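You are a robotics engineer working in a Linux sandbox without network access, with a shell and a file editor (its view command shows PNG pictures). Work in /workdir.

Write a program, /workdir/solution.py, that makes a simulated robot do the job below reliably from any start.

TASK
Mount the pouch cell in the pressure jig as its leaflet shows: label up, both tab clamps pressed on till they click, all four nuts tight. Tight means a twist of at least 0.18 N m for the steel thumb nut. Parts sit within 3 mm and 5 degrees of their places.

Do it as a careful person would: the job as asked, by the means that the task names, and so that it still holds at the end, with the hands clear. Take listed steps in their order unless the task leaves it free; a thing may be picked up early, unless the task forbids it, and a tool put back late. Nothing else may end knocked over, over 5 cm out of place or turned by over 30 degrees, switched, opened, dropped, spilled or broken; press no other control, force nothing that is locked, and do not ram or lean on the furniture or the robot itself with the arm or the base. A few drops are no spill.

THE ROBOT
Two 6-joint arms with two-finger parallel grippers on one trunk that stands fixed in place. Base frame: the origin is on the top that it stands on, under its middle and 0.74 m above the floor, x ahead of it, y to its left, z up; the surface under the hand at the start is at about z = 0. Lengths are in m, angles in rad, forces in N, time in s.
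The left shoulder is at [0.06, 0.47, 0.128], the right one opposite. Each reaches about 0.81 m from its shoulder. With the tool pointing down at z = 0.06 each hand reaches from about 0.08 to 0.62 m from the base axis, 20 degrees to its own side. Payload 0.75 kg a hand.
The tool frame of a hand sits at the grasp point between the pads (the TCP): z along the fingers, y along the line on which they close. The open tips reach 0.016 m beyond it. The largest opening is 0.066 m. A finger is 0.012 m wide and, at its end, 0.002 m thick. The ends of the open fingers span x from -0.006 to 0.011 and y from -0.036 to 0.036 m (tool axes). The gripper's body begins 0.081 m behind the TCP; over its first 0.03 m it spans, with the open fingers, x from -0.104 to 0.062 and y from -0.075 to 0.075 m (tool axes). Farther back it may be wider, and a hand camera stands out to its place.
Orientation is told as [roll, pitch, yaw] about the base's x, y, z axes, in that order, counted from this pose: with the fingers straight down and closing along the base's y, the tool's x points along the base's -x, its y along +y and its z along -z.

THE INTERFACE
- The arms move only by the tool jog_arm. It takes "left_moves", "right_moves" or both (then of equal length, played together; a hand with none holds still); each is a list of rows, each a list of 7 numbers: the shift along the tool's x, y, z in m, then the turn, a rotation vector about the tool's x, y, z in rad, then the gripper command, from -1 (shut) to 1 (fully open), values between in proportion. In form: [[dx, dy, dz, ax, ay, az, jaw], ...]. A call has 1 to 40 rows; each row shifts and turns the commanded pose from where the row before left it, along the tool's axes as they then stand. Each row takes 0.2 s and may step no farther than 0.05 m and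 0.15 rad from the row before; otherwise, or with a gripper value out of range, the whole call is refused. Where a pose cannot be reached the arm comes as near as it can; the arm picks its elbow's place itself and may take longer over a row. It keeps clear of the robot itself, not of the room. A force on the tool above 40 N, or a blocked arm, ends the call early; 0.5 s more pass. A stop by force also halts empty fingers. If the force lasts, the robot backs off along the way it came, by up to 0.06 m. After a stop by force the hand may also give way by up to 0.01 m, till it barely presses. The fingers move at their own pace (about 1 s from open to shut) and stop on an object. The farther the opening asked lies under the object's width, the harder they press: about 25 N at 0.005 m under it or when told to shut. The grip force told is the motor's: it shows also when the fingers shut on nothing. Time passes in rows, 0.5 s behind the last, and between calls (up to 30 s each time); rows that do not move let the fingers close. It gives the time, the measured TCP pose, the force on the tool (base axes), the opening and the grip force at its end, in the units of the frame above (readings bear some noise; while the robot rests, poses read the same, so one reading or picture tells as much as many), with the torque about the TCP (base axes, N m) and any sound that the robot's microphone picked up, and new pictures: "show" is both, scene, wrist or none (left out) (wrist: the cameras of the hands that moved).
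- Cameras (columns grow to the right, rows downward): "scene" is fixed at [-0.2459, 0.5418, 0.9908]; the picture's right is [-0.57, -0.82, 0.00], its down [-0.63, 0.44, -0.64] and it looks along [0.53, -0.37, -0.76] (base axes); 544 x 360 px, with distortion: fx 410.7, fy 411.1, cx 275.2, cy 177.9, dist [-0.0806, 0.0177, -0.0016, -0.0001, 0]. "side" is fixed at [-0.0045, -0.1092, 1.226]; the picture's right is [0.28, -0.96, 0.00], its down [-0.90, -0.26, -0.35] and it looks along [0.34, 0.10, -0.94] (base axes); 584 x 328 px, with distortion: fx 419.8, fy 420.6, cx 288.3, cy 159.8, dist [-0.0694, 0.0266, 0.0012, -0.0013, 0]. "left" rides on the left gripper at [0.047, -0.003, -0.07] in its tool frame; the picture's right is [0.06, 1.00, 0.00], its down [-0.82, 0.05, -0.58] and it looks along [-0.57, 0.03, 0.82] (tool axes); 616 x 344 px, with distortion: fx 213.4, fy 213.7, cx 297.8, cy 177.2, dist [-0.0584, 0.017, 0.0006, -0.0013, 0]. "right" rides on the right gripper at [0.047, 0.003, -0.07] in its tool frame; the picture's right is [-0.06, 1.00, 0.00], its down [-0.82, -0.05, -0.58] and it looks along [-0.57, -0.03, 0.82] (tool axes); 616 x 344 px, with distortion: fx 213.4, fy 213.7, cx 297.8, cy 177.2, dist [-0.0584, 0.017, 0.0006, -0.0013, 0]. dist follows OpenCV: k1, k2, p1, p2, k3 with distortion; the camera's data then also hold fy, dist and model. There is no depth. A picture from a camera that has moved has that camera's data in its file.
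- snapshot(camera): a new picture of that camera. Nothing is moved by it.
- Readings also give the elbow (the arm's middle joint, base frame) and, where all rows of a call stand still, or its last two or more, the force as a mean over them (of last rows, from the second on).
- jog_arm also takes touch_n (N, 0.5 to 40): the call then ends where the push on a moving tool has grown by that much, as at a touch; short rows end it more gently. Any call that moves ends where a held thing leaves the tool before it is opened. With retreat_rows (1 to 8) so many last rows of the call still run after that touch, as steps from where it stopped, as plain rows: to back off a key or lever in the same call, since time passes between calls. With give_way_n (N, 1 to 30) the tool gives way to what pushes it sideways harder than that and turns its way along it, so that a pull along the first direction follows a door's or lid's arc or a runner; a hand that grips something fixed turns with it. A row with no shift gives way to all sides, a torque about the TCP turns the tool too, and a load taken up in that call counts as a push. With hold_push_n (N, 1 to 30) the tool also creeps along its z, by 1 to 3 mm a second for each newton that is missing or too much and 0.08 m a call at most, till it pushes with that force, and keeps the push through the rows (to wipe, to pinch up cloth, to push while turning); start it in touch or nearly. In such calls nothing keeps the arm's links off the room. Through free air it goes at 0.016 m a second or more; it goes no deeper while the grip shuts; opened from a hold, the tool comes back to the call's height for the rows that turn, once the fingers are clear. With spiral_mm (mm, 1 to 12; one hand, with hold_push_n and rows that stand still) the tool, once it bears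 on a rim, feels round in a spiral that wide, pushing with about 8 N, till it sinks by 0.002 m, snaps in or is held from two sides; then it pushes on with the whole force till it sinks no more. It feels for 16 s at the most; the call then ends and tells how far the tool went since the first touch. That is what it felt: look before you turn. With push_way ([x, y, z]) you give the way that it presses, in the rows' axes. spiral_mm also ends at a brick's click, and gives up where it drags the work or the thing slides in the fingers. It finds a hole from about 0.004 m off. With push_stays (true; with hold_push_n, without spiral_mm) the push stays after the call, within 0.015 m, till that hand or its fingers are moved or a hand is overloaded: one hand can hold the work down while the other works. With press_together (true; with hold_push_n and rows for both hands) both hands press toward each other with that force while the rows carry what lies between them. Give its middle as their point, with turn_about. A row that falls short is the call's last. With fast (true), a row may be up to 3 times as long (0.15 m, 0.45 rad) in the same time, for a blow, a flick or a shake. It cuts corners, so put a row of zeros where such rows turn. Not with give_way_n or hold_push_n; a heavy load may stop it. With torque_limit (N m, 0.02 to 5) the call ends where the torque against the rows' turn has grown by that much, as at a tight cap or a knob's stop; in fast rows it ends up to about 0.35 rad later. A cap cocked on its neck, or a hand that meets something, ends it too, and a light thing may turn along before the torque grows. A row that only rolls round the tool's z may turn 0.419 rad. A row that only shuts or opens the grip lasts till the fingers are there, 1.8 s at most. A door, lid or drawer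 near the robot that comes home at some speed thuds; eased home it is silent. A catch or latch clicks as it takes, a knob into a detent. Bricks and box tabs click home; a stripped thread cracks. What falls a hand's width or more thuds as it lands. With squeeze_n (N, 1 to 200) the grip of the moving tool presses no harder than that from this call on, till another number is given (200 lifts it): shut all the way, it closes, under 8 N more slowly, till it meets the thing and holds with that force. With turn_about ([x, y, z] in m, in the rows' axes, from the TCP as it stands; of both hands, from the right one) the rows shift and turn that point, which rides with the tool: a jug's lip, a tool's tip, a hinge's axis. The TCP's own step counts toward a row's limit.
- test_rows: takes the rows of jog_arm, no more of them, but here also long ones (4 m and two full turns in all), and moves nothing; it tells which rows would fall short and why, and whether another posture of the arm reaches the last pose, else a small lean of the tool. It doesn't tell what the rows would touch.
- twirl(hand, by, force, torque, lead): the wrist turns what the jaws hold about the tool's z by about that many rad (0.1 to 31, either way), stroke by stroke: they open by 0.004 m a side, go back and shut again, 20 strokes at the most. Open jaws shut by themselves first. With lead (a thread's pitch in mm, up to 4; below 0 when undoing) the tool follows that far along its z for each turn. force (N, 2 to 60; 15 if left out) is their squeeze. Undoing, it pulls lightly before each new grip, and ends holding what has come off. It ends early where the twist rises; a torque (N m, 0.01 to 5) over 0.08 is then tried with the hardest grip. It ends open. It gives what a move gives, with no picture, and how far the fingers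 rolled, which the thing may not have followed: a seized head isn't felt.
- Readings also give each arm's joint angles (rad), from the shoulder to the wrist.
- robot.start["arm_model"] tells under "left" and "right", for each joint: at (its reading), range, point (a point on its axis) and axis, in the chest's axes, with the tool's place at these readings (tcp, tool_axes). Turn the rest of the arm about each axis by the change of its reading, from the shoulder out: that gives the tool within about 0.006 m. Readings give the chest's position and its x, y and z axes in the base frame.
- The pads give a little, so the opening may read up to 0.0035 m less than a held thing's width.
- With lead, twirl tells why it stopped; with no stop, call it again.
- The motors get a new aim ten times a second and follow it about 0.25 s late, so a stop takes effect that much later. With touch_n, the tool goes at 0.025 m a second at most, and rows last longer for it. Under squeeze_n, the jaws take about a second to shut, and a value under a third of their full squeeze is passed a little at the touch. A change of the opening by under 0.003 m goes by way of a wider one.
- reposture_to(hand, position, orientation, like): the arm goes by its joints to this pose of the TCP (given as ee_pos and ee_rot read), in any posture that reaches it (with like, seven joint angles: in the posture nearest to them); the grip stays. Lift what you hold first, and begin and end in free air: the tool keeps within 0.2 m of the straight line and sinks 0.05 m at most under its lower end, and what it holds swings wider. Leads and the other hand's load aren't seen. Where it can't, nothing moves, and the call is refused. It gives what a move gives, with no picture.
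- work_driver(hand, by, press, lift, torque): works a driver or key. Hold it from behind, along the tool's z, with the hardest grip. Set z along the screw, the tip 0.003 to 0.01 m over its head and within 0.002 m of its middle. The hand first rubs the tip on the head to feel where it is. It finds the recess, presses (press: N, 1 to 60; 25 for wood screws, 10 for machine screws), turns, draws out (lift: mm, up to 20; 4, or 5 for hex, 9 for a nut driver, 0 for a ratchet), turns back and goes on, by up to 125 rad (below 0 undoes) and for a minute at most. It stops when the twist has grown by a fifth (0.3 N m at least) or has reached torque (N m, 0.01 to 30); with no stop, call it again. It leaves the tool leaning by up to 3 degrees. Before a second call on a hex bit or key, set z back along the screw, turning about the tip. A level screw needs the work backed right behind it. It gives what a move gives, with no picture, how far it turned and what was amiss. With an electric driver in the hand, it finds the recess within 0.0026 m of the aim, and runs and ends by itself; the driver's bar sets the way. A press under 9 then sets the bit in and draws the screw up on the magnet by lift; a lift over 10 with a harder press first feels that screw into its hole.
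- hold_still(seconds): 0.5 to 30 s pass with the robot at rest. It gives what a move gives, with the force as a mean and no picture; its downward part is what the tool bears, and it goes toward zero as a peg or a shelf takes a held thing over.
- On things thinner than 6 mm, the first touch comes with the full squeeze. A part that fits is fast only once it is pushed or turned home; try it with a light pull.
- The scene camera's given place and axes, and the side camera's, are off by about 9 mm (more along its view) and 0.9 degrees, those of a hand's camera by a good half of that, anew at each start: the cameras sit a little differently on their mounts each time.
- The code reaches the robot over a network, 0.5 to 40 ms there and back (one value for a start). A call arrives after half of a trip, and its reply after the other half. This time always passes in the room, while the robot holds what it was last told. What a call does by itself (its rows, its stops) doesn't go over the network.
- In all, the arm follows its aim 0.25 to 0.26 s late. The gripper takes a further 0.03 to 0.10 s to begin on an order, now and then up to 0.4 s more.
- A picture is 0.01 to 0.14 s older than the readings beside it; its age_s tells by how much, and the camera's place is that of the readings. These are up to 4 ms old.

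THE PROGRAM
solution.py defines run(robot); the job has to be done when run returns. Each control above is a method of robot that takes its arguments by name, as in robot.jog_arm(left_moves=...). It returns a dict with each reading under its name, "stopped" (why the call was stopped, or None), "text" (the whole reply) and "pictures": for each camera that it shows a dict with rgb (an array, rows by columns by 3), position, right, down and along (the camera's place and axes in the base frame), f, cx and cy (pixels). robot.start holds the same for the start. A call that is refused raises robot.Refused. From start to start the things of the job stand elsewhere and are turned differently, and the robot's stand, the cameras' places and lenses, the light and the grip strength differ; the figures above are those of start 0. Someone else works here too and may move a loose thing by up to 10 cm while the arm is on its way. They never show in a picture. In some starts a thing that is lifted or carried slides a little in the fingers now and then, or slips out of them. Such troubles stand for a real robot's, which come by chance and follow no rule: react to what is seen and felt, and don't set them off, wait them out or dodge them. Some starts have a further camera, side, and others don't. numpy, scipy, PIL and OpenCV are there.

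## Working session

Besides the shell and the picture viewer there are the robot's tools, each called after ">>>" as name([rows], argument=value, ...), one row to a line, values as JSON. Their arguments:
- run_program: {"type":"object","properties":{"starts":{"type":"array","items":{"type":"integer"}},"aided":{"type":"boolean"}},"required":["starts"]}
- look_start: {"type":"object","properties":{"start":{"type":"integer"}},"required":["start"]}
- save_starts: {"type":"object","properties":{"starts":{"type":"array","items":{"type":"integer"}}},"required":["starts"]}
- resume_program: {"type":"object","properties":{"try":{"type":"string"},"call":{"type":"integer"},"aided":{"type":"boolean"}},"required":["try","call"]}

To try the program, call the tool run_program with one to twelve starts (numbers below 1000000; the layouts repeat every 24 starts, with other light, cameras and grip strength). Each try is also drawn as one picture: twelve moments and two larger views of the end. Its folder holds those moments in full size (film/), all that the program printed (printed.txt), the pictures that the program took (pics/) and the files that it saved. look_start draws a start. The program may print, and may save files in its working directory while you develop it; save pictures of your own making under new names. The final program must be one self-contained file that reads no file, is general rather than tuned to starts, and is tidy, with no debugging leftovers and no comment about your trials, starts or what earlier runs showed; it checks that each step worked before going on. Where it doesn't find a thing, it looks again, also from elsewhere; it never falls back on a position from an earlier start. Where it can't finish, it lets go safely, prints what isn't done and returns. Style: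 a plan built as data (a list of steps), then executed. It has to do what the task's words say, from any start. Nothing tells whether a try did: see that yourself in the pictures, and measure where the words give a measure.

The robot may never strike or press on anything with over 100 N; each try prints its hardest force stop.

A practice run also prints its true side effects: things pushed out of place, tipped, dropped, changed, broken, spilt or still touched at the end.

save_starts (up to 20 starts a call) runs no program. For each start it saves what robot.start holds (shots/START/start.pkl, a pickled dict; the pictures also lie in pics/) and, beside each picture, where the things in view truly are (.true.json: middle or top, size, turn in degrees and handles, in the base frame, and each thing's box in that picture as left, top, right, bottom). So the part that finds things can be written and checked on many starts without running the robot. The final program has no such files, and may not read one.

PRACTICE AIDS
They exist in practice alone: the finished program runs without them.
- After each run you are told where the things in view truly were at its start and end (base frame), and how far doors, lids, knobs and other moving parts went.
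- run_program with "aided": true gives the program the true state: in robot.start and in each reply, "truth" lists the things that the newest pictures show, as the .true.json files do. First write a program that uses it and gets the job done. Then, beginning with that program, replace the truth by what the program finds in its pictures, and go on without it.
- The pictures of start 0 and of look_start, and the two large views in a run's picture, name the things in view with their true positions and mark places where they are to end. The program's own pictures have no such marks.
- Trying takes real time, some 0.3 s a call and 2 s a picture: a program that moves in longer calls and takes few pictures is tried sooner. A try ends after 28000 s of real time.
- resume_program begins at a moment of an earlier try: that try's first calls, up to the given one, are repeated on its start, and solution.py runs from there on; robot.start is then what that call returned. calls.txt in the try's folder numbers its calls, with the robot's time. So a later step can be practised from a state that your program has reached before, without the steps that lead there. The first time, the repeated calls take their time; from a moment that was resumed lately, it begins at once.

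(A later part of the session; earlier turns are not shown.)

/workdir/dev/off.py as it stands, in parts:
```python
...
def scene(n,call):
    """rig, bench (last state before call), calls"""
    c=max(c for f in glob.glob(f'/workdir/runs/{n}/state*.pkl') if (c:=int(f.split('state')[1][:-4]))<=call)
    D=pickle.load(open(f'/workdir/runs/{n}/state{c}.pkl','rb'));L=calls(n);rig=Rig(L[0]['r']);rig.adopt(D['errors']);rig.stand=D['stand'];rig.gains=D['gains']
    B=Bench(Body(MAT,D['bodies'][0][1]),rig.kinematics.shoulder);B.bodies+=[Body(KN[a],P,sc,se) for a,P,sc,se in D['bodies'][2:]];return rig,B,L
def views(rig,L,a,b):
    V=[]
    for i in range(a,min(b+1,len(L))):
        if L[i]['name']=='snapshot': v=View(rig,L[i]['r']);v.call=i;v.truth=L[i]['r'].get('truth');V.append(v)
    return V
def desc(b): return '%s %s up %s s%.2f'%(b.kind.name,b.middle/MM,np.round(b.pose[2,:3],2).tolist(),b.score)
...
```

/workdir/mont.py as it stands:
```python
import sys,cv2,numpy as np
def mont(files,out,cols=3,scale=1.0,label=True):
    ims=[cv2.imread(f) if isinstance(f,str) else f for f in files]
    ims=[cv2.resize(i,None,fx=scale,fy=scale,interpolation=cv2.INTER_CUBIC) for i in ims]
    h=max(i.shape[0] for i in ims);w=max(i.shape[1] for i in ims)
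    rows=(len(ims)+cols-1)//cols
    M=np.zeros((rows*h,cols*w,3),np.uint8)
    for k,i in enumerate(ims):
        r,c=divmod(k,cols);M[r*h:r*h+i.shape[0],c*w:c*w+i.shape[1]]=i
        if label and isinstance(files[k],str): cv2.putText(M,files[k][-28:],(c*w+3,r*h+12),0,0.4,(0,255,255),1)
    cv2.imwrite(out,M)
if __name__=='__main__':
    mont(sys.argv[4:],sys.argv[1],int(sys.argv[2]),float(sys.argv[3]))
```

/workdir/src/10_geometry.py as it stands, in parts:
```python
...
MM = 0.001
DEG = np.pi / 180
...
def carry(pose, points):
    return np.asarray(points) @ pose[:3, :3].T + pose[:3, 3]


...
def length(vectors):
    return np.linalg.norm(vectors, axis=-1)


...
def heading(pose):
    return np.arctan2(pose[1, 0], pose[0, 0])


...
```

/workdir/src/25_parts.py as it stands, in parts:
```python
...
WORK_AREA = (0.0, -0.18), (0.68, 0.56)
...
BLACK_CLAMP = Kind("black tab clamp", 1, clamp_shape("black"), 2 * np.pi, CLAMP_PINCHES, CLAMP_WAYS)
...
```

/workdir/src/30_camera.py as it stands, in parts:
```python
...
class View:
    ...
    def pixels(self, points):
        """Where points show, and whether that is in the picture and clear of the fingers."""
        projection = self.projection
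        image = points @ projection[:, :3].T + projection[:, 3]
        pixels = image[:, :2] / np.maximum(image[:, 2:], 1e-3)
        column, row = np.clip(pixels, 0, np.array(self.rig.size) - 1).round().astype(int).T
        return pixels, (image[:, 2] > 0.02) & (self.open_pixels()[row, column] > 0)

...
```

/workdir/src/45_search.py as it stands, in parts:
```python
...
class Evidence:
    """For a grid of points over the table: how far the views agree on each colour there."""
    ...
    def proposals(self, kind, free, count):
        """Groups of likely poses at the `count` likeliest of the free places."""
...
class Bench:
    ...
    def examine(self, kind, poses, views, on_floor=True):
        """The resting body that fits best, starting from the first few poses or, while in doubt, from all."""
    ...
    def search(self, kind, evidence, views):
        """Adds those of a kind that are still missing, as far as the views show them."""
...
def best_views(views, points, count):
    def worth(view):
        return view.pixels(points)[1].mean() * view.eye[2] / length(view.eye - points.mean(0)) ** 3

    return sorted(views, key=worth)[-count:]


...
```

```bash
cd /workdir/dev && cat load.py | head -30; cat sh.py | head -30; cat > m1.py <<'E'
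from off import *
n='037_start112'
rig,B,L=scene(n,60);V=views(rig,L,0,37)
T=[t for v in V for t in (v.truth or []) if t['name']=='black tab clamp'];print(T[0])
for b in B.bodies[2:]:
    if length(b.middle-T[0]['centre'])<.08: print(desc(b))
E=Evidence(V,*WORK_AREA);k=BLACK_CLAMP
B.search(k,E,V)
for b in B.last: print(desc(b))
c=np.array(T[0]['centre']);W=best_views(V,c[None],4)
ims=[]
for v in W:
    p=v.pixels(c[None])[0][0].astype(int);im=np.pad(v.rgb,((60,60),(60,60),(0,0)))[p[1]:p[1]+120,p[0]:p[0]+120];ims.append(cv2.resize(im,None,fx=3,fy=3,interpolation=cv2.INTER_CUBIC))
cv2.imwrite('/workdir/v/a.png',np.hstack(ims)[...,::-1])
E
python m1.py
```

```text
import glob,pickle,sys,time,os
sys.path.insert(0,'/workdir')
for _f in sorted(glob.glob('/workdir/src/*.py')):
    exec(compile(open(_f).read(),_f,'exec'),globals())
from mont import mont
np.set_printoptions(precision=1,suppress=True,linewidth=190)
def load(name):
    L=pickle.load(open(f'/workdir/runs/{name}/log.pkl','rb'))
    rig=Rig(L[0]['r']); V=[]
    for l in L:
        if 'left' in l['r']['pictures']:
            v=View(rig,l['r']); v.tag=l['tag']; v.truth=l['r'].get('truth'); V.append(v)
    return rig,V,L
def loadc(name,which=1):
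    rig,V,L=load(name); rig.adopt(pickle.load(open(f'/workdir/v/cal_{name}.pkl','rb'))[which]); return rig,V,L
def tpose(t): return frame(t['centre'],about(2,t['yaw']*DEG))
def slab(v,pose,half,ppm,grid=10):
    """picture of the pose's xy plane; half=(hx,hy) mm"""
    w,h=int(2*half[0]*ppm),int(2*half[1]*ppm)
    A=np.array([[MM/ppm,0,-half[0]*MM],[0,-MM/ppm,half[1]*MM],[0,0,0],[0,0,1]])
    Hh=v.projection@pose@A
    im=cv2.warpPerspective(v.rgb[:,:,::-1],Hh,(w,h),flags=cv2.INTER_CUBIC|cv2.WARP_INVERSE_MAP)
    m=cv2.warpPerspective(v.open_pixels(),Hh,(w,h),flags=cv2.WARP_INVERSE_MAP)>0
    return im,m
def gridon(im,half,ppm,grid=10):
    im=np.ascontiguousarray(im.astype(np.uint8));o=im.copy()
    for a in range(-200,201,grid):
        x=int(round((a+half[0])*ppm));y=int(round((half[1]-a)*ppm))
        cv2.line(o,(x,0),(x,9999),(0,255,0),1);cv2.line(o,(0,y),(9999,y),(0,255,0),1)
    im=cv2.addWeighted(im,.75,o,.25,0)
from load import *
# sh.py run [tag substring | from-to calls] [size] [full]
KN={k.name:k for k in KINDS+[MAT]}
def dbg(n):
    D=pickle.load(open(glob.glob(f'runs/{n}/state*.pkl')[0],'rb'));D['SH']=calls(n,'shown');st=pickle.load(open(f'runs/{n}/calls.pkl','rb'))['r'];rig=Rig(st);rig.adopt(D['errors']);rig.stand=D['stand'];rig.gains=D['gains'];S=[]
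    for c,tag,rgb,q,op,B in D['SH']:
        v=View.__new__(View);v.rig,v.q,v.opening,v.rgb=rig,q,op,cv2.imdecode(rgb,1);v.place();v.call=c;v.tag=tag;v.items=[(KN[a].shape,P) for a,P in B];v.names=[a for a,P in B];S.append(v)
    return rig,S,D
if __name__=='__main__':
    ims=[];size=int(sys.argv[3]) if len(sys.argv)>3 else 150;full=len(sys.argv)>4
    for n in sys.argv[1].split(','):
      rig,S,D=dbg(n);a=sys.argv[2] if len(sys.argv)>2 else ''
      for v in S:
        if (int(a.split('-')[0])<=v.call<=int(a.split('-')[1]) if '-' in a else a in v.tag):
            im=draw(v,v.items,1,False) if full else draw(v,v.items,3,size=size);cv2.putText(im,str(v.call),(2,12),0,.4,(0,255,255));ims.append(im)
    mont(ims,'v/a.png',2 if full else 1500//size)
{'name': 'black tab clamp', 'centre': [0.44, -0.083, 0.012], 'size': [0.019, 0.027, 0.027], 'yaw': 161.0, 'tilt': 41, 'foot_top_z': [-0.007, 0.032]}
spring [493.5 -86.2   7.5] up [0.0, -1.0, 0.05] s0.36
spring [443.5 -15.4  21.2] up [0.0, -0.0, 1.0] s0.45
black tab clamp [181.7 548.1  14.2] up [-0.0, -0.42, 0.91] s0.04
black tab clamp [ 237.9 -180.7   13. ] up [-0.0, -1.0, 0.0] s0.02
black tab clamp [ 15.9 -57.7  14.2] up [0.0, -0.42, 0.91] s0.02
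black tab clamp [362.3 400.8  15.1] up [-1.0, 0.0, 0.0] s0.04
black tab clamp [ 258.4 -176.4   14.2] up [-0.0, -0.42, 0.91] s0.01
black tab clamp [158.9 406.5  13.5] up [-0.08, -0.34, 0.94] s0.05
black tab clamp [661.2 270.2  14.2] up [-0.0, -0.42, 0.91] s0.04
black tab clamp [446.8 -75.9  16. ] up [0.99, -0.08, 0.12] s0.13
black tab clamp [196.8 548.5  14.4] up [0.04, -0.44, 0.9] s0.05
```

View /workdir/v/a.png

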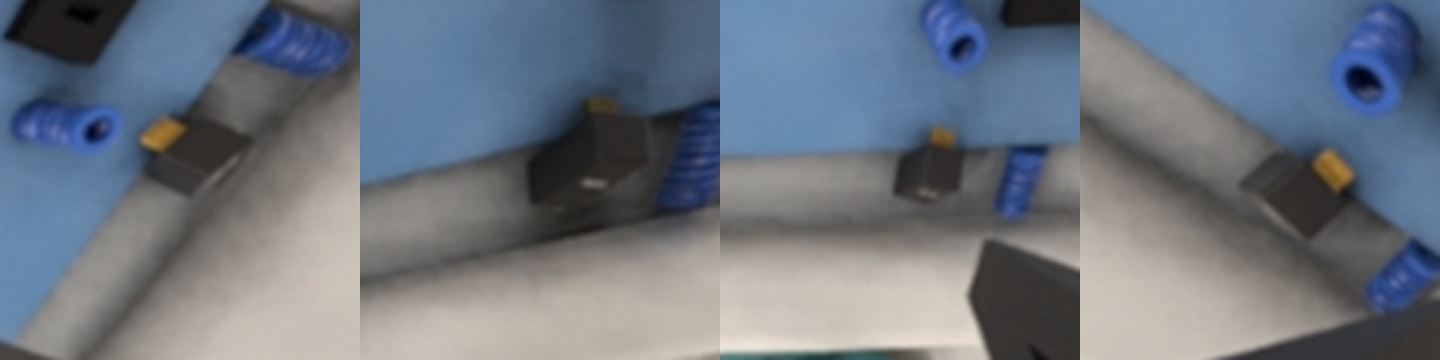

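```bash
cd /workdir/dev && cat > m1.py <<'E'
from off import *
for n in ['037_start112']+[os.path.basename(r) for r in glob.glob('/workdir/runs/03[3-6]_start88')]:
  rig,B,L=scene(n,60);V=views(rig,L,0,37)
  T=[t for v in V for t in (v.truth or []) if t['name']=='black tab clamp'];print(n,T[0])
  B.bodies=[b for b in B.bodies if b.kind is not BLACK_CLAMP]
  E=Evidence(V,*WORK_AREA);k=BLACK_CLAMP
  c=np.array(T[0]['centre']);W=best_views(V,c[None],4)
  free=length(E.places-c[:2])<.03
  for poses in E.proposals(k,free,2):
    print(len(poses))
    for p in poses[:25]:
        b=B.examine(k,[p],W);print('  ',carry(p,k.shape.middle)/MM,np.round(p[2,:3],2),'%.0f'%(heading(p)/DEG),'->',desc(b))
E
python m1.py; cat /workdir/src/40_fit.py
```

```text
037_start112 {'name': 'black tab clamp', 'centre': [0.44, -0.083, 0.012], 'size': [0.019, 0.027, 0.027], 'yaw': 161.0, 'tilt': 41, 'foot_top_z': [-0.007, 0.032]}
183
   [450. -62.   9.] [ 0.  0. -1.] 0 -> black tab clamp [448.8 -65.6  17.1] up [-0.25, 0.06, -0.97] s0.04
   [454. -62.   9.] [ 0.  0. -1.] 28 -> black tab clamp [453.1 -65.6  14.1] up [-0.04, 0.18, -0.98] s0.03
   [448. -62.   9.] [ 0.  0. -1.] -28 -> black tab clamp [449.1 -67.6  13.5] up [0.14, 0.11, -0.98] s0.04
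   [452. -58.  15.] [ 0.  0. -1.] 28 -> black tab clamp [454.  -60.9  12.4] up [0.04, 0.08, -1.0] s0.03
   [454. -62.   9.] [ 0.  0. -1.] 55 -> black tab clamp [452.2 -63.4  14.6] up [-0.24, 0.06, -0.97] s0.02
   [450. -58.  15.] [ 0.  0. -1.] 0 -> black tab clamp [448.8 -64.5  16.4] up [-0.23, 0.24, -0.94] s0.04
   [448. -58.  15.] [ 0.  0. -1.] -28 -> black tab clamp [449.6 -62.8  16.5] up [0.2, 0.19, -0.96] s0.06
   [456. -58.   9.] [ 0.  0. -1.] 111 -> black tab clamp [453.4 -59.   15.5] up [-0.11, -0.04, -0.99] s0.01
   [446. -62.   9.] [ 0.  0. -1.] -55 -> black tab clamp [445.7 -64.7  12.3] up [0.11, 0.17, -0.98] s0.02
   [452. -58.  15.] [ 0.  0. -1.] 55 -> black tab clamp [451.8 -59.5  16.1] up [-0.15, -0.05, -0.99] s0.02
   [454.3 -77.9   9.1] [1. 0. 0.] 120 -> black tab clamp [451.1 -76.5  15.1] up [1.0, -0.0, -0.0] s0.11
   [451.8 -73.9  15.1] [-1.  0.  0.] -120 -> black tab clamp [452.8 -72.1  15.1] up [-1.0, 0.0, 0.0] s0.08
   [456. -60.   9.] [ 0.  0. -1.] 83 -> black tab clamp [457.3 -63.   15.3] up [-0.02, 0.05, -1.0] s0.02
   [446.4 -72.6  15.1] [-1.  0.  0.] -144 -> black tab clamp [445.5 -73.3  15.9] up [-0.97, 0.17, 0.14] s0.06
   [452.3 -73.9  15.1] [1. 0. 0.] 120 -> black tab clamp [451.1 -76.4  15.1] up [1.0, -0.0, -0.0] s0.11
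   [446.4 -76.6   9.1] [-1.  0.  0.] -144 -> black tab clamp [447.  -76.9  15.2] up [-1.0, 0.0, -0.0] s0.05
   [444.6 -74.3   9.1] [1. 0. 0.] 72 -> black tab clamp [448.3 -71.2  14.9] up [1.0, -0.0, -0.0] s0.11
   [448.5 -76.5   9.1] [1. 0. 0.] 96 -> black tab clamp [446.8 -75.9  16. ] up [0.99, -0.08, 0.12] s0.13
   [442.6 -70.3  15.1] [1. 0. 0.] 72 -> black tab clamp [447.3 -70.6  15. ] up [1.0, -0.0, -0.0] s0.10
   [461.4 -70.3  15.1] [-1.  0.  0.] -72 -> black tab clamp [461.8 -71.   15.1] up [-1.0, 0.0, -0.0] s0.06
   [441.6 -68.9  15.1] [-1.  0.  0.] -168 -> black tab clamp [440.2 -67.4  15.1] up [-1.0, -0.0, -0.0] s0.08
   [444. -58.   9.] [ 0.  0. -1.] -83 -> black tab clamp [445.6 -60.   15. ] up [0.0, 0.0, -1.0] s0.02
   [443.6 -72.9   9.1] [-1.  0.  0.] -168 -> black tab clamp [441.1 -72.3  15.1] up [-1.0, 0.0, -0.0] s0.08
   [459.6 -74.6  15.1] [1. 0. 0.] 144 -> black tab clamp [461.4 -73.3  15.1] up [1.0, 0.0, -0.0] s0.08
   [446.5 -70.5  15.1] [1. 0. 0.] 96 -> black tab clamp [448.4 -70.9  15. ] up [1.0, -0.0, -0.0] s0.11
81
   [451.8 -79.9   9.1] [-1.  0.  0.] -120 -> black tab clamp [451.2 -81.   15.1] up [-1.0, 0.0, -0.0] s0.05
   [463.4 -74.3   9.1] [-1.  0.  0.] -72 -> black tab clamp [466.6 -72.9  15.1] up [-1.0, -0.0, 0.0] s0.04
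   [461.6 -78.6   9.1] [1. 0. 0.] 144 -> black tab clamp [460.3 -75.2  15.1] up [1.0, 0.0, 0.0] s0.08
   [459.5 -80.5   9.1] [-1.  0.  0.] -96 -> black tab clamp [460.9 -80.2  11. ] up [-1.0, 0.0, -0.0] s0.08
   [448.  -78.   14.2] [ 0.  -0.4  0.9] -154 -> black tab clamp [447.5 -76.5  18.9] up [-0.2, -0.52, 0.83] s0.07
   [460.  -82.   14.2] [ 0.  -0.4  0.9] 129 -> black tab clamp [459.7 -83.7  14.2] up [0.0, -0.42, 0.91] s0.05
   [462.  -82.   14.2] [ 0.  -0.4  0.9] -51 -> black tab clamp [463.7 -83.2  13.4] up [-0.05, -0.61, 0.79] s0.03
   [460.  -78.   20.2] [ 0.  -0.4  0.9] 129 -> black tab clamp [458.9 -76.8  20.2] up [0.0, -0.42, 0.91] s0.04
   [450.  -86.   14.2] [ 0.  -0.4  0.9] 103 -> black tab clamp [451.1 -86.6  14.1] up [0.15, -0.33, 0.93] s0.07
   [448.  -84.   20.2] [ 0.  -0.4  0.9] 103 -> black tab clamp [451.1 -85.3  13.7] up [0.23, -0.32, 0.92] s0.07
   [460.  -78.   20.2] [ 0.  -0.4  0.9] -51 -> black tab clamp [462.6 -81.5  17.5] up [-0.09, -0.56, 0.82] s0.04
   [448.  -78.   20.2] [ 0.  -0.4  0.9] 180 -> black tab clamp [448.5 -77.6  15.8] up [-0.02, -0.66, 0.75] s0.25
   [448.  -76.   14.2] [ 0.  -0.4  0.9] 26 -> black tab clamp [445.6 -72.3  19.1] up [-0.0, -0.42, 0.91] s0.08
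   [448.  -84.   14.2] [ 0.  -0.4  0.9] 180 -> black tab clamp [446.5 -83.9  14.2] up [-0.0, -0.42, 0.91] s0.05
   [454.  -76.   14.2] [ 0.  -0.4  0.9] 154 -> black tab clamp [448.3 -76.8  16.7] up [-0.03, -0.65, 0.76] s0.25
   [460.  -82.   20.2] [ 0.  -0.4  0.9] 154 -> black tab clamp [461.9 -83.6  19.3] up [0.0, -0.42, 0.91] s0.04
   [464.  -78.   20.2] [ 0.  -0.4  0.9] -26 -> black tab clamp [467.3 -77.4  18.1] up [0.0, -0.42, 0.91] s0.06
   [448.  -84.   20.2] [ 0.  -0.4  0.9] -77 -> black tab clamp [449.9 -74.8  19.1] up [0.0, -0.42, 0.91] s0.04
   [460.  -86.   20.2] [ 0.  -0.4  0.9] -103 -> black tab clamp [457.8 -86.8  14. ] up [-0.16, -0.44, 0.89] s0.03
   [463.7 -74.6  13. ] [0. 1. 0.] 55 -> black tab clamp [457.7 -71.9  18.9] up [0.0, 1.0, 0.0] s0.06
   [448.  -80.   20.2] [ 0.  -0.4  0.9] 0 -> black tab clamp [445.7 -78.2  15.5] up [0.09, -0.47, 0.88] s0.07
   [460.1 -80.   13. ] [0. 1. 0.] 28 -> black tab clamp [461.2 -80.6  18.6] up [0.03, 1.0, -0.08] s0.03
   [446.  -82.   20.2] [ 0.  -0.4  0.9] 77 -> black tab clamp [450.7 -80.5  14.1] up [0.0, -0.42, 0.91] s0.08
   [462.  -86.   20.2] [ 0.  -0.4  0.9] -154 -> black tab clamp [462.1 -85.3  14.2] up [0.0, -0.42, 0.91] s0.04
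   [448.  -84.   14.2] [ 0.  -0.4  0.9] 0 -> black tab clamp [446.3 -79.2  15. ] up [0.03, -0.48, 0.88] s0.07
033_start88 {'name': 'black tab clamp', 'centre': [0.44, -0.083, 0.012], 'size': [0.019, 0.027, 0.027], 'yaw': 161.0, 'tilt': 41, 'foot_top_z': [-0.007, 0.032]}
174
   [450. -62.   9.] [ 0.  0. -1.] 0 -> black tab clamp [451.5 -69.3  13.4] up [0.15, 0.39, -0.91] s0.06
   [452. -62.   9.] [ 0.  0. -1.] 28 -> black tab clamp [450.7 -66.4  15.1] up [-0.0, 0.0, -1.0] s0.03
   [448. -62.   9.] [ 0.  0. -1.] -28 -> black tab clamp [448.1 -66.4  14.7] up [0.17, 0.08, -0.98] s0.05
   [450. -58.  15.] [ 0.  0. -1.] 28 -> black tab clamp [451.4 -64.7  14. ] up [-0.12, 0.13, -0.98] s0.03
   [448. -58.  15.] [ 0.  0. -1.] 0 -> black tab clamp [448.5 -65.1  15.1] up [0.17, 0.27, -0.95] s0.06
   [454. -60.   9.] [ 0.  0. -1.] 55 -> black tab clamp [451.5 -60.4  13.7] up [-0.05, 0.05, -1.0] s0.02
   [446. -58.  15.] [ 0.  0. -1.] -28 -> black tab clamp [446.4 -61.5  16.3] up [0.16, 0.16, -0.97] s0.04
   [456. -58.   9.] [ 0.  0. -1.] 111 -> black tab clamp [453.1 -56.7  15. ] up [-0.0, 0.0, -1.0] s0.01
   [456. -58.   9.] [ 0.  0. -1.] 83 -> black tab clamp [458.3 -59.6  15.5] up [-0.03, 0.08, -1.0] s0.02
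   [452. -56.  15.] [ 0.  0. -1.] 55 -> black tab clamp [453.2 -58.1  15. ] up [-0.0, -0.0, -1.0] s0.02
   [444. -60.   9.] [ 0.  0. -1.] -55 -> black tab clamp [443.6 -62.   13.5] up [0.01, 0.17, -0.98] s0.03
   [452.3 -75.9   9.1] [1. 0. 0.] 120 -> black tab clamp [451.  -75.6  15.1] up [1.0, -0.0, -0.0] s0.11
   [449.8 -73.9  15.1] [-1.  0.  0.] -120 -> black tab clamp [450.7 -71.   15.2] up [-1.0, 0.0, 0.0] s0.10
   [450.3 -73.9  15.1] [1. 0. 0.] 120 -> black tab clamp [450.8 -75.4  15.1] up [1.0, -0.0, -0.0] s0.12
   [444.4 -72.6  15.1] [-1.  0.  0.] -144 -> black tab clamp [445.  -72.9  16.7] up [-0.96, 0.18, 0.21] s0.07
   [446.4 -76.6   9.1] [-1.  0.  0.] -144 -> black tab clamp [446.1 -75.7  15.1] up [-1.0, 0.0, -0.0] s0.06
   [442.6 -74.3   9.1] [1. 0. 0.] 72 -> black tab clamp [447.1 -74.5  15. ] up [1.0, 0.0, -0.0] s0.07
   [446.5 -74.5   9.1] [1. 0. 0.] 96 -> black tab clamp [446.1 -75.4  17. ] up [0.99, -0.1, 0.12] s0.15
   [442.6 -70.3  15.1] [1. 0. 0.] 72 -> black tab clamp [446.6 -70.7  15.1] up [1.0, 0.0, 0.0] s0.10
   [441.6 -68.9  15.1] [-1.  0.  0.] -168 -> black tab clamp [439.6 -67.3  15.1] up [-1.0, -0.0, -0.0] s0.09
   [444. -58.   9.] [ 0.  0. -1.] -83 -> black tab clamp [445.7 -59.9  15. ] up [0.0, 0.0, -1.0] s0.02
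   [452. -56.  15.] [ 0.  0. -1.] 83 -> black tab clamp [451.  -57.3  14. ] up [-0.06, 0.04, -1.0] s0.03
   [444. -56.  15.] [ 0.  0. -1.] -55 -> black tab clamp [443.4 -61.6  14. ] up [0.0, 0.15, -0.99] s0.03
   [441.6 -72.9   9.1] [-1.  0.  0.] -168 -> black tab clamp [440.6 -71.2  15. ] up [-1.0, -0.0, -0.0] s0.08
   [461.4 -70.3  15.1] [-1.  0.  0.] -72 -> black tab clamp [461.4 -69.5  17. ] up [-0.99, 0.11, 0.07] s0.07
91
   [451.8 -79.9   9.1] [-1.  0.  0.] -120 -> black tab clamp [450.5 -78.4  15.1] up [-1.0, 0.0, -0.0] s0.08
   [461.6 -78.6   9.1] [1. 0. 0.] 144 -> black tab clamp [462.6 -78.5  13.3] up [1.0, 0.01, -0.01] s0.04
   [459.5 -80.5   9.1] [-1.  0.  0.] -96 -> black tab clamp [460.2 -79.   11. ] up [-1.0, 0.0, -0.0] s0.08
   [450.  -78.   20.2] [ 0.  -0.4  0.9] -154 -> black tab clamp [448.1 -75.2  20.3] up [0.0, -0.42, 0.91] s0.04
   [460.  -80.   14.2] [ 0.  -0.4  0.9] -51 -> black tab clamp [464.9 -81.9  16.3] up [-0.0, -0.42, 0.91] s0.05
   [456.  -76.   20.2] [ 0.  -0.4  0.9] 129 -> black tab clamp [457.8 -77.6  19.1] up [0.09, -0.5, 0.86] s0.04
   [450.  -88.   14.2] [ 0.  -0.4  0.9] 103 -> black tab clamp [450.5 -90.   14.1] up [-0.0, -0.42, 0.91] s0.07
   [456.  -76.   20.2] [ 0.  -0.4  0.9] -51 -> black tab clamp [459.3 -78.6  19.5] up [-0.01, -0.47, 0.88] s0.04
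   [450.  -88.   14.2] [ 0.  -0.4  0.9] -77 -> black tab clamp [450.3 -91.   14.6] up [0.01, -0.35, 0.94] s0.02
   [460.  -82.   14.2] [ 0.  -0.4  0.9] 129 -> black tab clamp [459.1 -83.2  14.3] up [0.0, -0.42, 0.91] s0.05
   [464.  -82.   14.2] [ 0.  -0.4  0.9] -26 -> black tab clamp [467.8 -81.7  14.2] up [-0.0, -0.42, 0.91] s0.05
   [448.  -88.   14.2] [ 0.  -0.4  0.9] -154 -> black tab clamp [448.2 -85.7  14.3] up [-0.06, -0.33, 0.94] s0.04
   [448.  -84.   20.2] [ 0.  -0.4  0.9] -77 -> black tab clamp [448.8 -75.1  18.6] up [-0.0, -0.42, 0.91] s0.05
   [448.  -84.   20.2] [ 0.  -0.4  0.9] 103 -> black tab clamp [450.6 -89.8  14.1] up [-0.0, -0.42, 0.91] s0.07
   [448.  -78.   20.2] [ 0.  -0.4  0.9] 26 -> black tab clamp [450.2 -76.4  19.2] up [-0.0, -0.42, 0.91] s0.10
   [460.  -80.   20.2] [ 0.  -0.4  0.9] 154 -> black tab clamp [462.4 -81.5  20.1] up [0.0, -0.42, 0.91] s0.04
   [448.  -80.   20.2] [ 0.  -0.4  0.9] 180 -> black tab clamp [447.6 -76.7  16.6] up [-0.0, -0.66, 0.75] s0.27
   [458.  -86.   20.2] [ 0.  -0.4  0.9] -103 -> black tab clamp [456.6 -86.8  14.2] up [-0.0, -0.42, 0.91] s0.03
   [462.  -86.   20.2] [ 0.  -0.4  0.9] -77 -> black tab clamp [465.2 -84.4  14.3] up [-0.0, -0.42, 0.91] s0.04
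   [446.  -86.   14.2] [ 0.  -0.4  0.9] 180 -> black tab clamp [445.8 -84.3  14.2] up [-0.0, -0.42, 0.91] s0.08
   [458.  -82.   14.2] [ 0.  -0.4  0.9] -129 -> black tab clamp [461.8 -78.2  19.9] up [-0.0, -0.42, 0.91] s0.05
   [462.  -78.   20.2] [ 0.  -0.4  0.9] -26 -> black tab clamp [465.8 -78.6  19.2] up [-0.0, -0.42, 0.91] s0.06
   [462.  -86.   20.2] [ 0.  -0.4  0.9] 103 -> black tab clamp [465.7 -89.2  14.2] up [0.0, -0.42, 0.91] s0.03
   [444.  -84.   20.2] [ 0.  -0.4  0.9] -103 -> black tab clamp [443.9 -81.4  14.7] up [-0.2, -0.39, 0.9] s0.03
   [448.  -80.   20.2] [ 0.  -0.4  0.9] 0 -> black tab clamp [447.9 -75.   19.2] up [-0.0, -0.42, 0.91] s0.08


# ---------------------------------------------------------------- fitting shapes to pictures

@dataclass
class Edges:
    """What was met on search lines across a shape's visible edge points."""
    points: np.ndarray
    pixels: np.ndarray
    across: np.ndarray      # each line's direction in the picture
    slopes: np.ndarray      # pixels along the line per shift and turn of the shape
    offsets: np.ndarray     # where on the line the picture has edges
    support: np.ndarray     # how clear each of them is, with the right colour inside
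    pull: np.ndarray        # the same, but less where that colour goes on outside


def in_sight(view, points, blockers):
    """Pixels of points, and which of them none of the (shape, pose) blockers hides."""
    pixels, seen = view.pixels(points)
    ahead = unit(points - view.eye)
    for shape, pose in blockers:
        away = pose[:3, 3] - view.eye
        near = seen & (away @ away - (ahead @ away) ** 2 < shape.size ** 2)
        if near.any():
            back = inverse(pose)
            seen[near] = ~shape.hides(carry(back, points[near]), carry(back, view.eye))
    return pixels, seen


def find_edges(view, shape, pose, blockers, reach):
    """Searches `reach` pixels either way across each visible edge point."""
    eye = carry(inverse(pose), view.eye)
    outline = shape.outline(eye)
    points = carry(pose, outline)
    pixels, seen = in_sight(view, points, [(shape, pose), *blockers])
    normals = np.cross(unit(outline - eye), shape.tangents)
    seen &= length(normals) > 0.2
    if not seen.any():
        return None
    outward = np.where((normals * (outline - shape.middles)).sum(1, keepdims=True) < 0, -1, 1)
    contour = (np.einsum("nij,nj->ni", shape.flanks, eye - outline).prod(1) < 0)[seen, None]
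    points, pixels, normals = points[seen], pixels[seen], (outward * normals)[seen] @ pose[:3, :3].T
    across = normals @ view.camera[:3, :2]
    gain = view.rig.lens[0, 0] / ((points - view.eye) @ view.camera[:3, 2] * length(across))
    slopes = gain[:, None] * np.c_[normals, np.cross(points - pose[:3, 3], normals)]

    across = unit(across)
    steps = np.arange(-2 * reach - 3, 2 * reach + 4) / 2
    lanes = (across[:, ::-1] * [-1, 1])[:, None] * np.array([-1.0, 0, 1])[:, None]
    strips = view.sample((pixels[:, None] + lanes)[:, :, None] + across[:, None, None] * steps[:, None])
    profile = strips.mean(1)
    change = ((profile[:, 3:-1] - profile[:, 1:-3]) ** 2 - (strips[:, 2] - strips[:, 0])[:, 2:-2] ** 2).mean(2)
    strength = np.sqrt(np.maximum(change, 0))
    before, peak, after = strength[:, :-2], strength[:, 1:-1], strength[:, 2:]
    offsets = steps[3:-3] + np.clip(0.25 * (after - before) / np.maximum(2 * peak - before - after, 1e-6), -1, 1)
    contrast = (peak / (2.5 + 0.04 * profile[:, 3:-3].mean(2))) ** 2 * (peak > before) * (peak >= after)
    painted = likeness(view.rig.hsv(profile), shape.paints[seen, None])
    support = contrast / (1 + contrast) * (0.25 + 0.75 * np.where(
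        contour, painted[:, :-6], np.maximum(painted[:, :-6], painted[:, 6:])))
    return Edges(points, pixels, across, slopes, offsets, support, support * (1 - 0.65 * painted[:, 6:]))


def edges_in(views, shape, pose, blockers, reach):
    return [edges for view in views if (edges := find_edges(view, shape, pose, blockers, reach))]


def doubt_of(sideways_mm, up_mm, tilt_deg, turn_deg):
    """Covariance of a pose, as shift and turn in base axes."""
    return np.diag(np.r_[MM * np.array([sideways_mm, sideways_mm, up_mm]),
                         DEG * np.array([tilt_deg, tilt_deg, turn_deg])] ** 2)


def fit(shape, pose, views, blockers, doubt, reaches=(6, 3, 2)):
    """The pose near the given one at which the shape's edges lie on those of the pictures."""
    guess, firmness = pose, np.linalg.inv(doubt)
    for reach in reaches:
        found = edges_in(views, shape, pose, blockers, reach)
        if not found:
            break
        slopes, offsets, pull = (np.vstack([getattr(edges, name) for edges in found])
                                 for name in ("slopes", "offsets", "pull"))
        strayed = np.r_[(pose - guess)[:3, 3], rotvec(pose[:3, :3] @ guess[:3, :3].T)]
        change = np.zeros(6)
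        for width in np.geomspace(reach / 2, max(0.5, reach / 6), 8):
            shares = pull * np.exp(-0.5 * ((offsets - (slopes @ change)[:, None]) / width) ** 2)
            total = shares.sum(1) + 1e-9
            weighted = slopes.T * total / (total + 0.3) / (2 * width) ** 2
            change = np.linalg.solve(weighted @ slopes + firmness,
                                     weighted @ ((shares * offsets).sum(1) / total) - firmness @ strayed)
        pose = frame(pose[:3, 3] + change[:3], rot(change[3:]) @ pose[:3, :3])
    return pose


def edge_agreement(shape, pose, views, blockers):
    """How well the pictures show the shape's edges at a pose, from 0 to 1."""
    found = edges_in(views, shape, pose, blockers, 2)
    met = sum((edges.support * np.exp(-0.5 * (edges.offsets / 0.8) ** 2)).max(1).sum() for edges in found)
    return met / max(30, 5 + sum(len(edges.points) for edges in found))


def agreement(shape, pose, views, blockers):
    """How well the pictures show the shape's edges and colours at a pose, from 0 to 1."""
    names, numbers = np.unique(shape.colours, return_inverse=True)
    channels = np.array([list(COLOURS).index(name) for name in names])
    counts, right = np.full(len(names), 1e-6), np.zeros(len(names))
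    for view in views:
        pixels, seen = in_sight(view, carry(pose, shape.spots), [(shape, pose), *blockers])
        column, row = pixels[seen].round().astype(int).T
        counts += np.bincount(numbers[seen], minlength=len(names))
        right += np.bincount(numbers[seen], view.tints[row, column, channels[numbers[seen]]] / 255, len(names))
    coloured = np.exp(np.average(np.log(0.1 + 0.9 * right / counts), weights=np.sqrt(counts)))
    return coloured * edge_agreement(shape, pose, views, blockers)


def clearly_best(found):
    """The first of some (score, pose) pairs, unless another one is clearly better."""
    best = max(found, key=first)
    return best if best[0] > 1.25 * found[0][0] else found[0]


def calibrate(rig, views, matches, anchor=None):
    """Finds the joint and mount errors under which the rays of matched features meet.

    An anchor, a (shape, pose) of known size, fixes the scale better. Gives the number of features that agree.
    """
    first, second, rays_a, rays_b = matches
    marks = []
    for view in views if anchor else []:
        if edges := find_edges(view, *anchor, [], 2):
            best = np.argmax(edges.pull / (1 + edges.offsets ** 2), axis=1)[:, None]
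            clear = np.take_along_axis(edges.support, best, 1)[:, 0] > 0.5
            pixels = edges.pixels + edges.across * np.take_along_axis(edges.offsets, best, 1)
            marks.append((view, edges.points[clear], pixels[clear], edges.across[clear]))

    def misses(errors):
        rig.adopt(errors[:12])
        for each in views:
            each.place()
        cameras = np.array([each.camera for each in views])
        a = np.einsum("nij,nj->ni", cameras[first, :3, :3], rays_a)
        b = np.einsum("nij,nj->ni", cameras[second, :3, :3], rays_b)
        base = cameras[second, :3, 3] - cameras[first, :3, 3]
        across_a, across_b = np.cross(base, a), np.cross(base, b)
        gaps = [rig.lens[0, 0] * (across_a * b).sum(1) / np.hypot(length(across_a), length(across_b))]
        for each, points, seen_at, across in marks:
            image = carry(each.projection @ twist(errors[12:]), points)
            gaps.append(0.4 * ((image[:, :2] / image[:, 2:] - seen_at) * across).sum(1))
        return np.concatenate(gaps)

    doubt = np.array([0.002, 0.03, 0.03, 0.06, 0.05, 0.05] + [0.004] * 3 + [0.007] * 3 + [0.1] * 6)
    errors = np.r_[rig.errors, np.zeros(6)]
    for scale in [*np.geomspace(12, 0.35, 0 if anchor else 16), *[0.35] * 5]:
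        miss = misses(errors)
        slope = np.array([misses(errors + step) - miss for step in 1e-6 * np.eye(18)]) / 1e-6
        weighted = slope / (scale * (1 + (miss / (2 * scale)) ** 2)) ** 2
        errors = errors - np.linalg.solve(weighted @ slope.T + np.diag(doubt ** -2),
                                          weighted @ miss + errors / doubt ** 2)
    return np.count_nonzero(np.abs(misses(errors)[:len(first)]) < 0.6)
```

```bash
cd /workdir && for s in 108 111 114; do echo "#### $s"; grep -A60 INJECTED runs/037_start$s/log.txt | cut -c1-150 | grep -v "^  jig" | head -36; done; cat dev/x_drop.py
```

```text
#### 108
TROUBLE lay in the lower pad INJECTED the held thing left the tool [61] ['lay_in', 'bring', 'bring', 'sight', 'drop']
 fallen [341.  225.   42.9] lean 30 ['0.66', '0.66', '0.66', '0.66', '0.66'] [71]
 VERIFY 1 [ 0.2  1.7 -0.3] [0.2 0.2 0.8] 0.13 [73]
 VERIFY 3 [ 0.5 -0.8  3. ] [ 0.2 -1.1  0.2] 0.10 [79]
 inspect silicone pad [341.1 224.8  43.4] moved [ 0.1 -0.2  0.5] lean 31 score 0.67 [85]
 plan None (13.0, 9)
  confirm [ 0.1 -0.1 -0.1] 0.69
  confirm [-0.8  1.2  0. ] 0.20
TROUBLE lay in the lower pad the silicone pad is no longer where it was [90] ['lay_in', 'bring', 'bring', 'fetch', 'take', 'confirm']
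 inspect silicone pad [339.5 230.1  39.5] moved [-0.9  4.2 -3.7] lean 28 score 0.62 [106]
 plan None (13.9, 28)
  confirm [ 0.8 -0.8 -0. ] 0.68
  confirm [-0.   0.3  0.1] 0.52
   settle 1.7 [-0.6 -0.4  1.1] bias [ 3.1  3.1 -5.1]
  closed 48.5 20.2N
TROUBLE lay in the lower pad the fingers do not hold the silicone pad as they should [120] ['lay_in', 'bring', 'bring', 'fetch', 'take', 'check_hold']
 fallen [341.5 223.7  41.2] lean 33 ['0.65', '0.65', '0.65', '0.65', '0.65'] [130]
 inspect silicone pad [341.4 223.9  41.7] moved [-0.1  0.2  0.5] lean 33 score 0.61 [136]
 plan None (14.2, 38)
  confirm [ 0.3 -0.6 -0.1] 0.70
  confirm [ 0.2 -0.2 -0. ] 0.62
TROUBLE lay in the lower pad the hand comes down on something [142] ['lay_in', 'bring', 'bring', 'fetch', 'take', 'settle']
#### 111
TROUBLE lay in the lower pad INJECTED the held thing left the tool [62] ['lay_in', 'bring', 'bring', 'sight', 'drop']
 fallen [343.9 205.8  42.8] lean 36 ['0.61', '0.61', '0.61', '0.61', '0.61'] [72]
 VERIFY 1 [ 0.5 -0.3  0.2] [-0.2  0.4  0.4] 0.12 [74]
 VERIFY 3 [0.7 0.5 2.9] [-0.5 -0.9  0.3] 0.09 [80]
 inspect silicone pad [343.6 205.8  42.8] moved [-0.3 -0.   0.1] lean 36 score 0.69 [86]
 plan None (14.8, 31)
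  confirm [ 0.8 -0.1  0.1] 0.84
  confirm [ 0.  -0.   0.1] 0.80
TROUBLE lay in the lower pad the hand comes down on something [92] ['lay_in', 'bring', 'bring', 'fetch', 'take', 'settle']
 inspect silicone pad [344.4 205.6  42.9] moved [ 0.  -0.1 -0.1] lean 35 score 0.67 [110]
 plan None (14.7, 25)
  confirm [-0.2 -0.  -0.1] 0.81
  confirm [ 0.3  0.2 -0.1] 0.80
TROUBLE lay in the lower pad the hand comes down on something [116] ['lay_in', 'bring', 'bring', 'fetch', 'take', 'settle']
 inspect silicone pad [345.1 205.5  42.3] moved [ 0.5 -0.3 -0.4] lean 34 score 0.66 [134]
 plan None (14.4, 29)
  confirm [-0.2 -0.2 -0.1] 0.78
  confirm [-0.   0.2 -0.1] 0.70
   settle 1.7 [-1.3 -1.9  1.6] bias [  2.5   9.3 -10. ]
  closed 45.6 7.8N
TROUBLE lay in the lower pad the fingers do not hold the silicone pad as they should [151] ['lay_in', 'bring', 'bring', 'fetch', 'take', 'check_hold']
 fallen [345.4 209.3  41.7] lean 33 ['0.64', '0.64', '0.64', '0.64', '0.64'] [161]
#### 114
TROUBLE lay in the lower pad INJECTED the held thing left the tool [86] ['lay_in', 'bring', 'bring', 'sight', 'drop']
 fallen [339.8 214.4  39.7] lean 28 ['0.48', '0.48', '0.48', '0.48', '0.48'] [96]
 VERIFY 1 [ 2.8 -0.1  1.5] [ 0.3 -0.4 -1.2] 0.13 [98]
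 VERIFY 3 [ 2.3 -0.5  2.9] [ 0.8 -1.9  2.6] 0.12 [104]
 inspect silicone pad [339.7 214.4  39.3] moved [-0.1 -0.  -0.3] lean 28 score 0.53 [110]
 plan None (13.6, 38)
  confirm [0.5 0.5 0.2] 0.48
  confirm [0.3 0.2 0. ] 0.42
   settle 1.7 [ 1.  -1.1  1.6] bias [-0.8  3.4 -8.5]
  closed 45.9 21.3N
   STOP [123] stopped in row 4 (left hand): the held thing left the tool; the commanded pose is now the measured one
TROUBLE lay in the lower pad the arm did not get through: stopped in row 4 (left hand): the held thing left the tool; the commanded pose is now the me
 fallen [344.4 215.4  41.1] lean 31 ['0.46', '0.45', '0.46', '0.46', '0.45'] [133]
 inspect silicone pad [344.1 215.4  40.4] moved [-0.3  0.  -0.7] lean 32 score 0.56 [139]
 plan None (14.8, 22)
  confirm [0.3 0.1 0.2] 0.54
  confirm [0.2 0.1 0.4] 0.51
   settle 1.4 [-0.4 -1.3  0.9] bias [ 1.4  7.3 -5.4]
  closed 41.5 0.6N
TROUBLE lay in the lower pad the fingers have not closed on the silicone pad as they should [150] ['lay_in', 'bring', 'bring', 'fetch', 'take']
 fallen [345.3 218.4  41.4] lean 32 ['0.46', '0.46', '0.46', '0.46', '0.46'] [160]
 inspect silicone pad [345.3 218.4  41.2] moved [-0.   0.  -0.2] lean 33 score 0.52 [166]
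 plan None (14.1, 28)
  confirm [ 0.9 -0.1  0.1] 0.51
  confirm [ 0.5 -0.3  0.3] 0.38
TROUBLE lay in the lower pad the hand comes down on something [172] ['lay_in', 'bring', 'bring', 'fetch', 'take', 'settle']


import os
DROPS={96:[('lower pad',1),('pressure plate',1)],97:[('cell',1),('top plate',1)],98:[('upper pad',1),('pressure plate',1),('top plate',1)],99:[('lower pad',1),('cell',1),('upper pad',1)],
100:[('upper pad',1),('spring 2',1),('nut 1',1)],101:[('pressure plate',1),('top plate',1),('nut 1',1)],102:[('lower pad',1),('top plate',1)],103:[('cell',1),('red clamp',1),('pressure plate',1)],
104:[('lower pad',1),('pressure plate',1)],105:[('upper pad',1),('top plate',1)],106:[('lower pad',1),('black clamp',1),('spring 1',1)],107:[('cell',1),('pressure plate',1),('spring 4',1)]}
MINE=DROPS[96+int(os.getcwd().split('start')[1])%12]
def drop(f,phase):
    for d in MINE:
        if d[0] in TAG[0] and d[1]==phase:
            MINE.remove(d);j=f.arm.jaws;f.arm.open(f.grip.width+3*MM);f.arm.open(j-4*MM);log('INJECT',d,NCALL);raise Trouble('INJECTED the held thing left the tool')
_bring,_sight,_bp=Fitter.bring,Fitter.sight,build_plan
def bring(f,*a):
    r=_bring(f,*a);drop(f,2);return r
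def sight(f):
    drop(f,1);return _sight(f)
Fitter.bring,Fitter.sight=bring,sight
ATTEMPTS=4
def build_plan(): return _bp()[:max([12]+[12+int(d[0][-1]) for d in DROPS[96+int(os.getcwd().split('start')[1])%12] if 'nut' in d[0]])]
```

```bash
cd /workdir && python dev/sh.py 037_start108,037_start111 62-160 150
```

```text
(no output)
```

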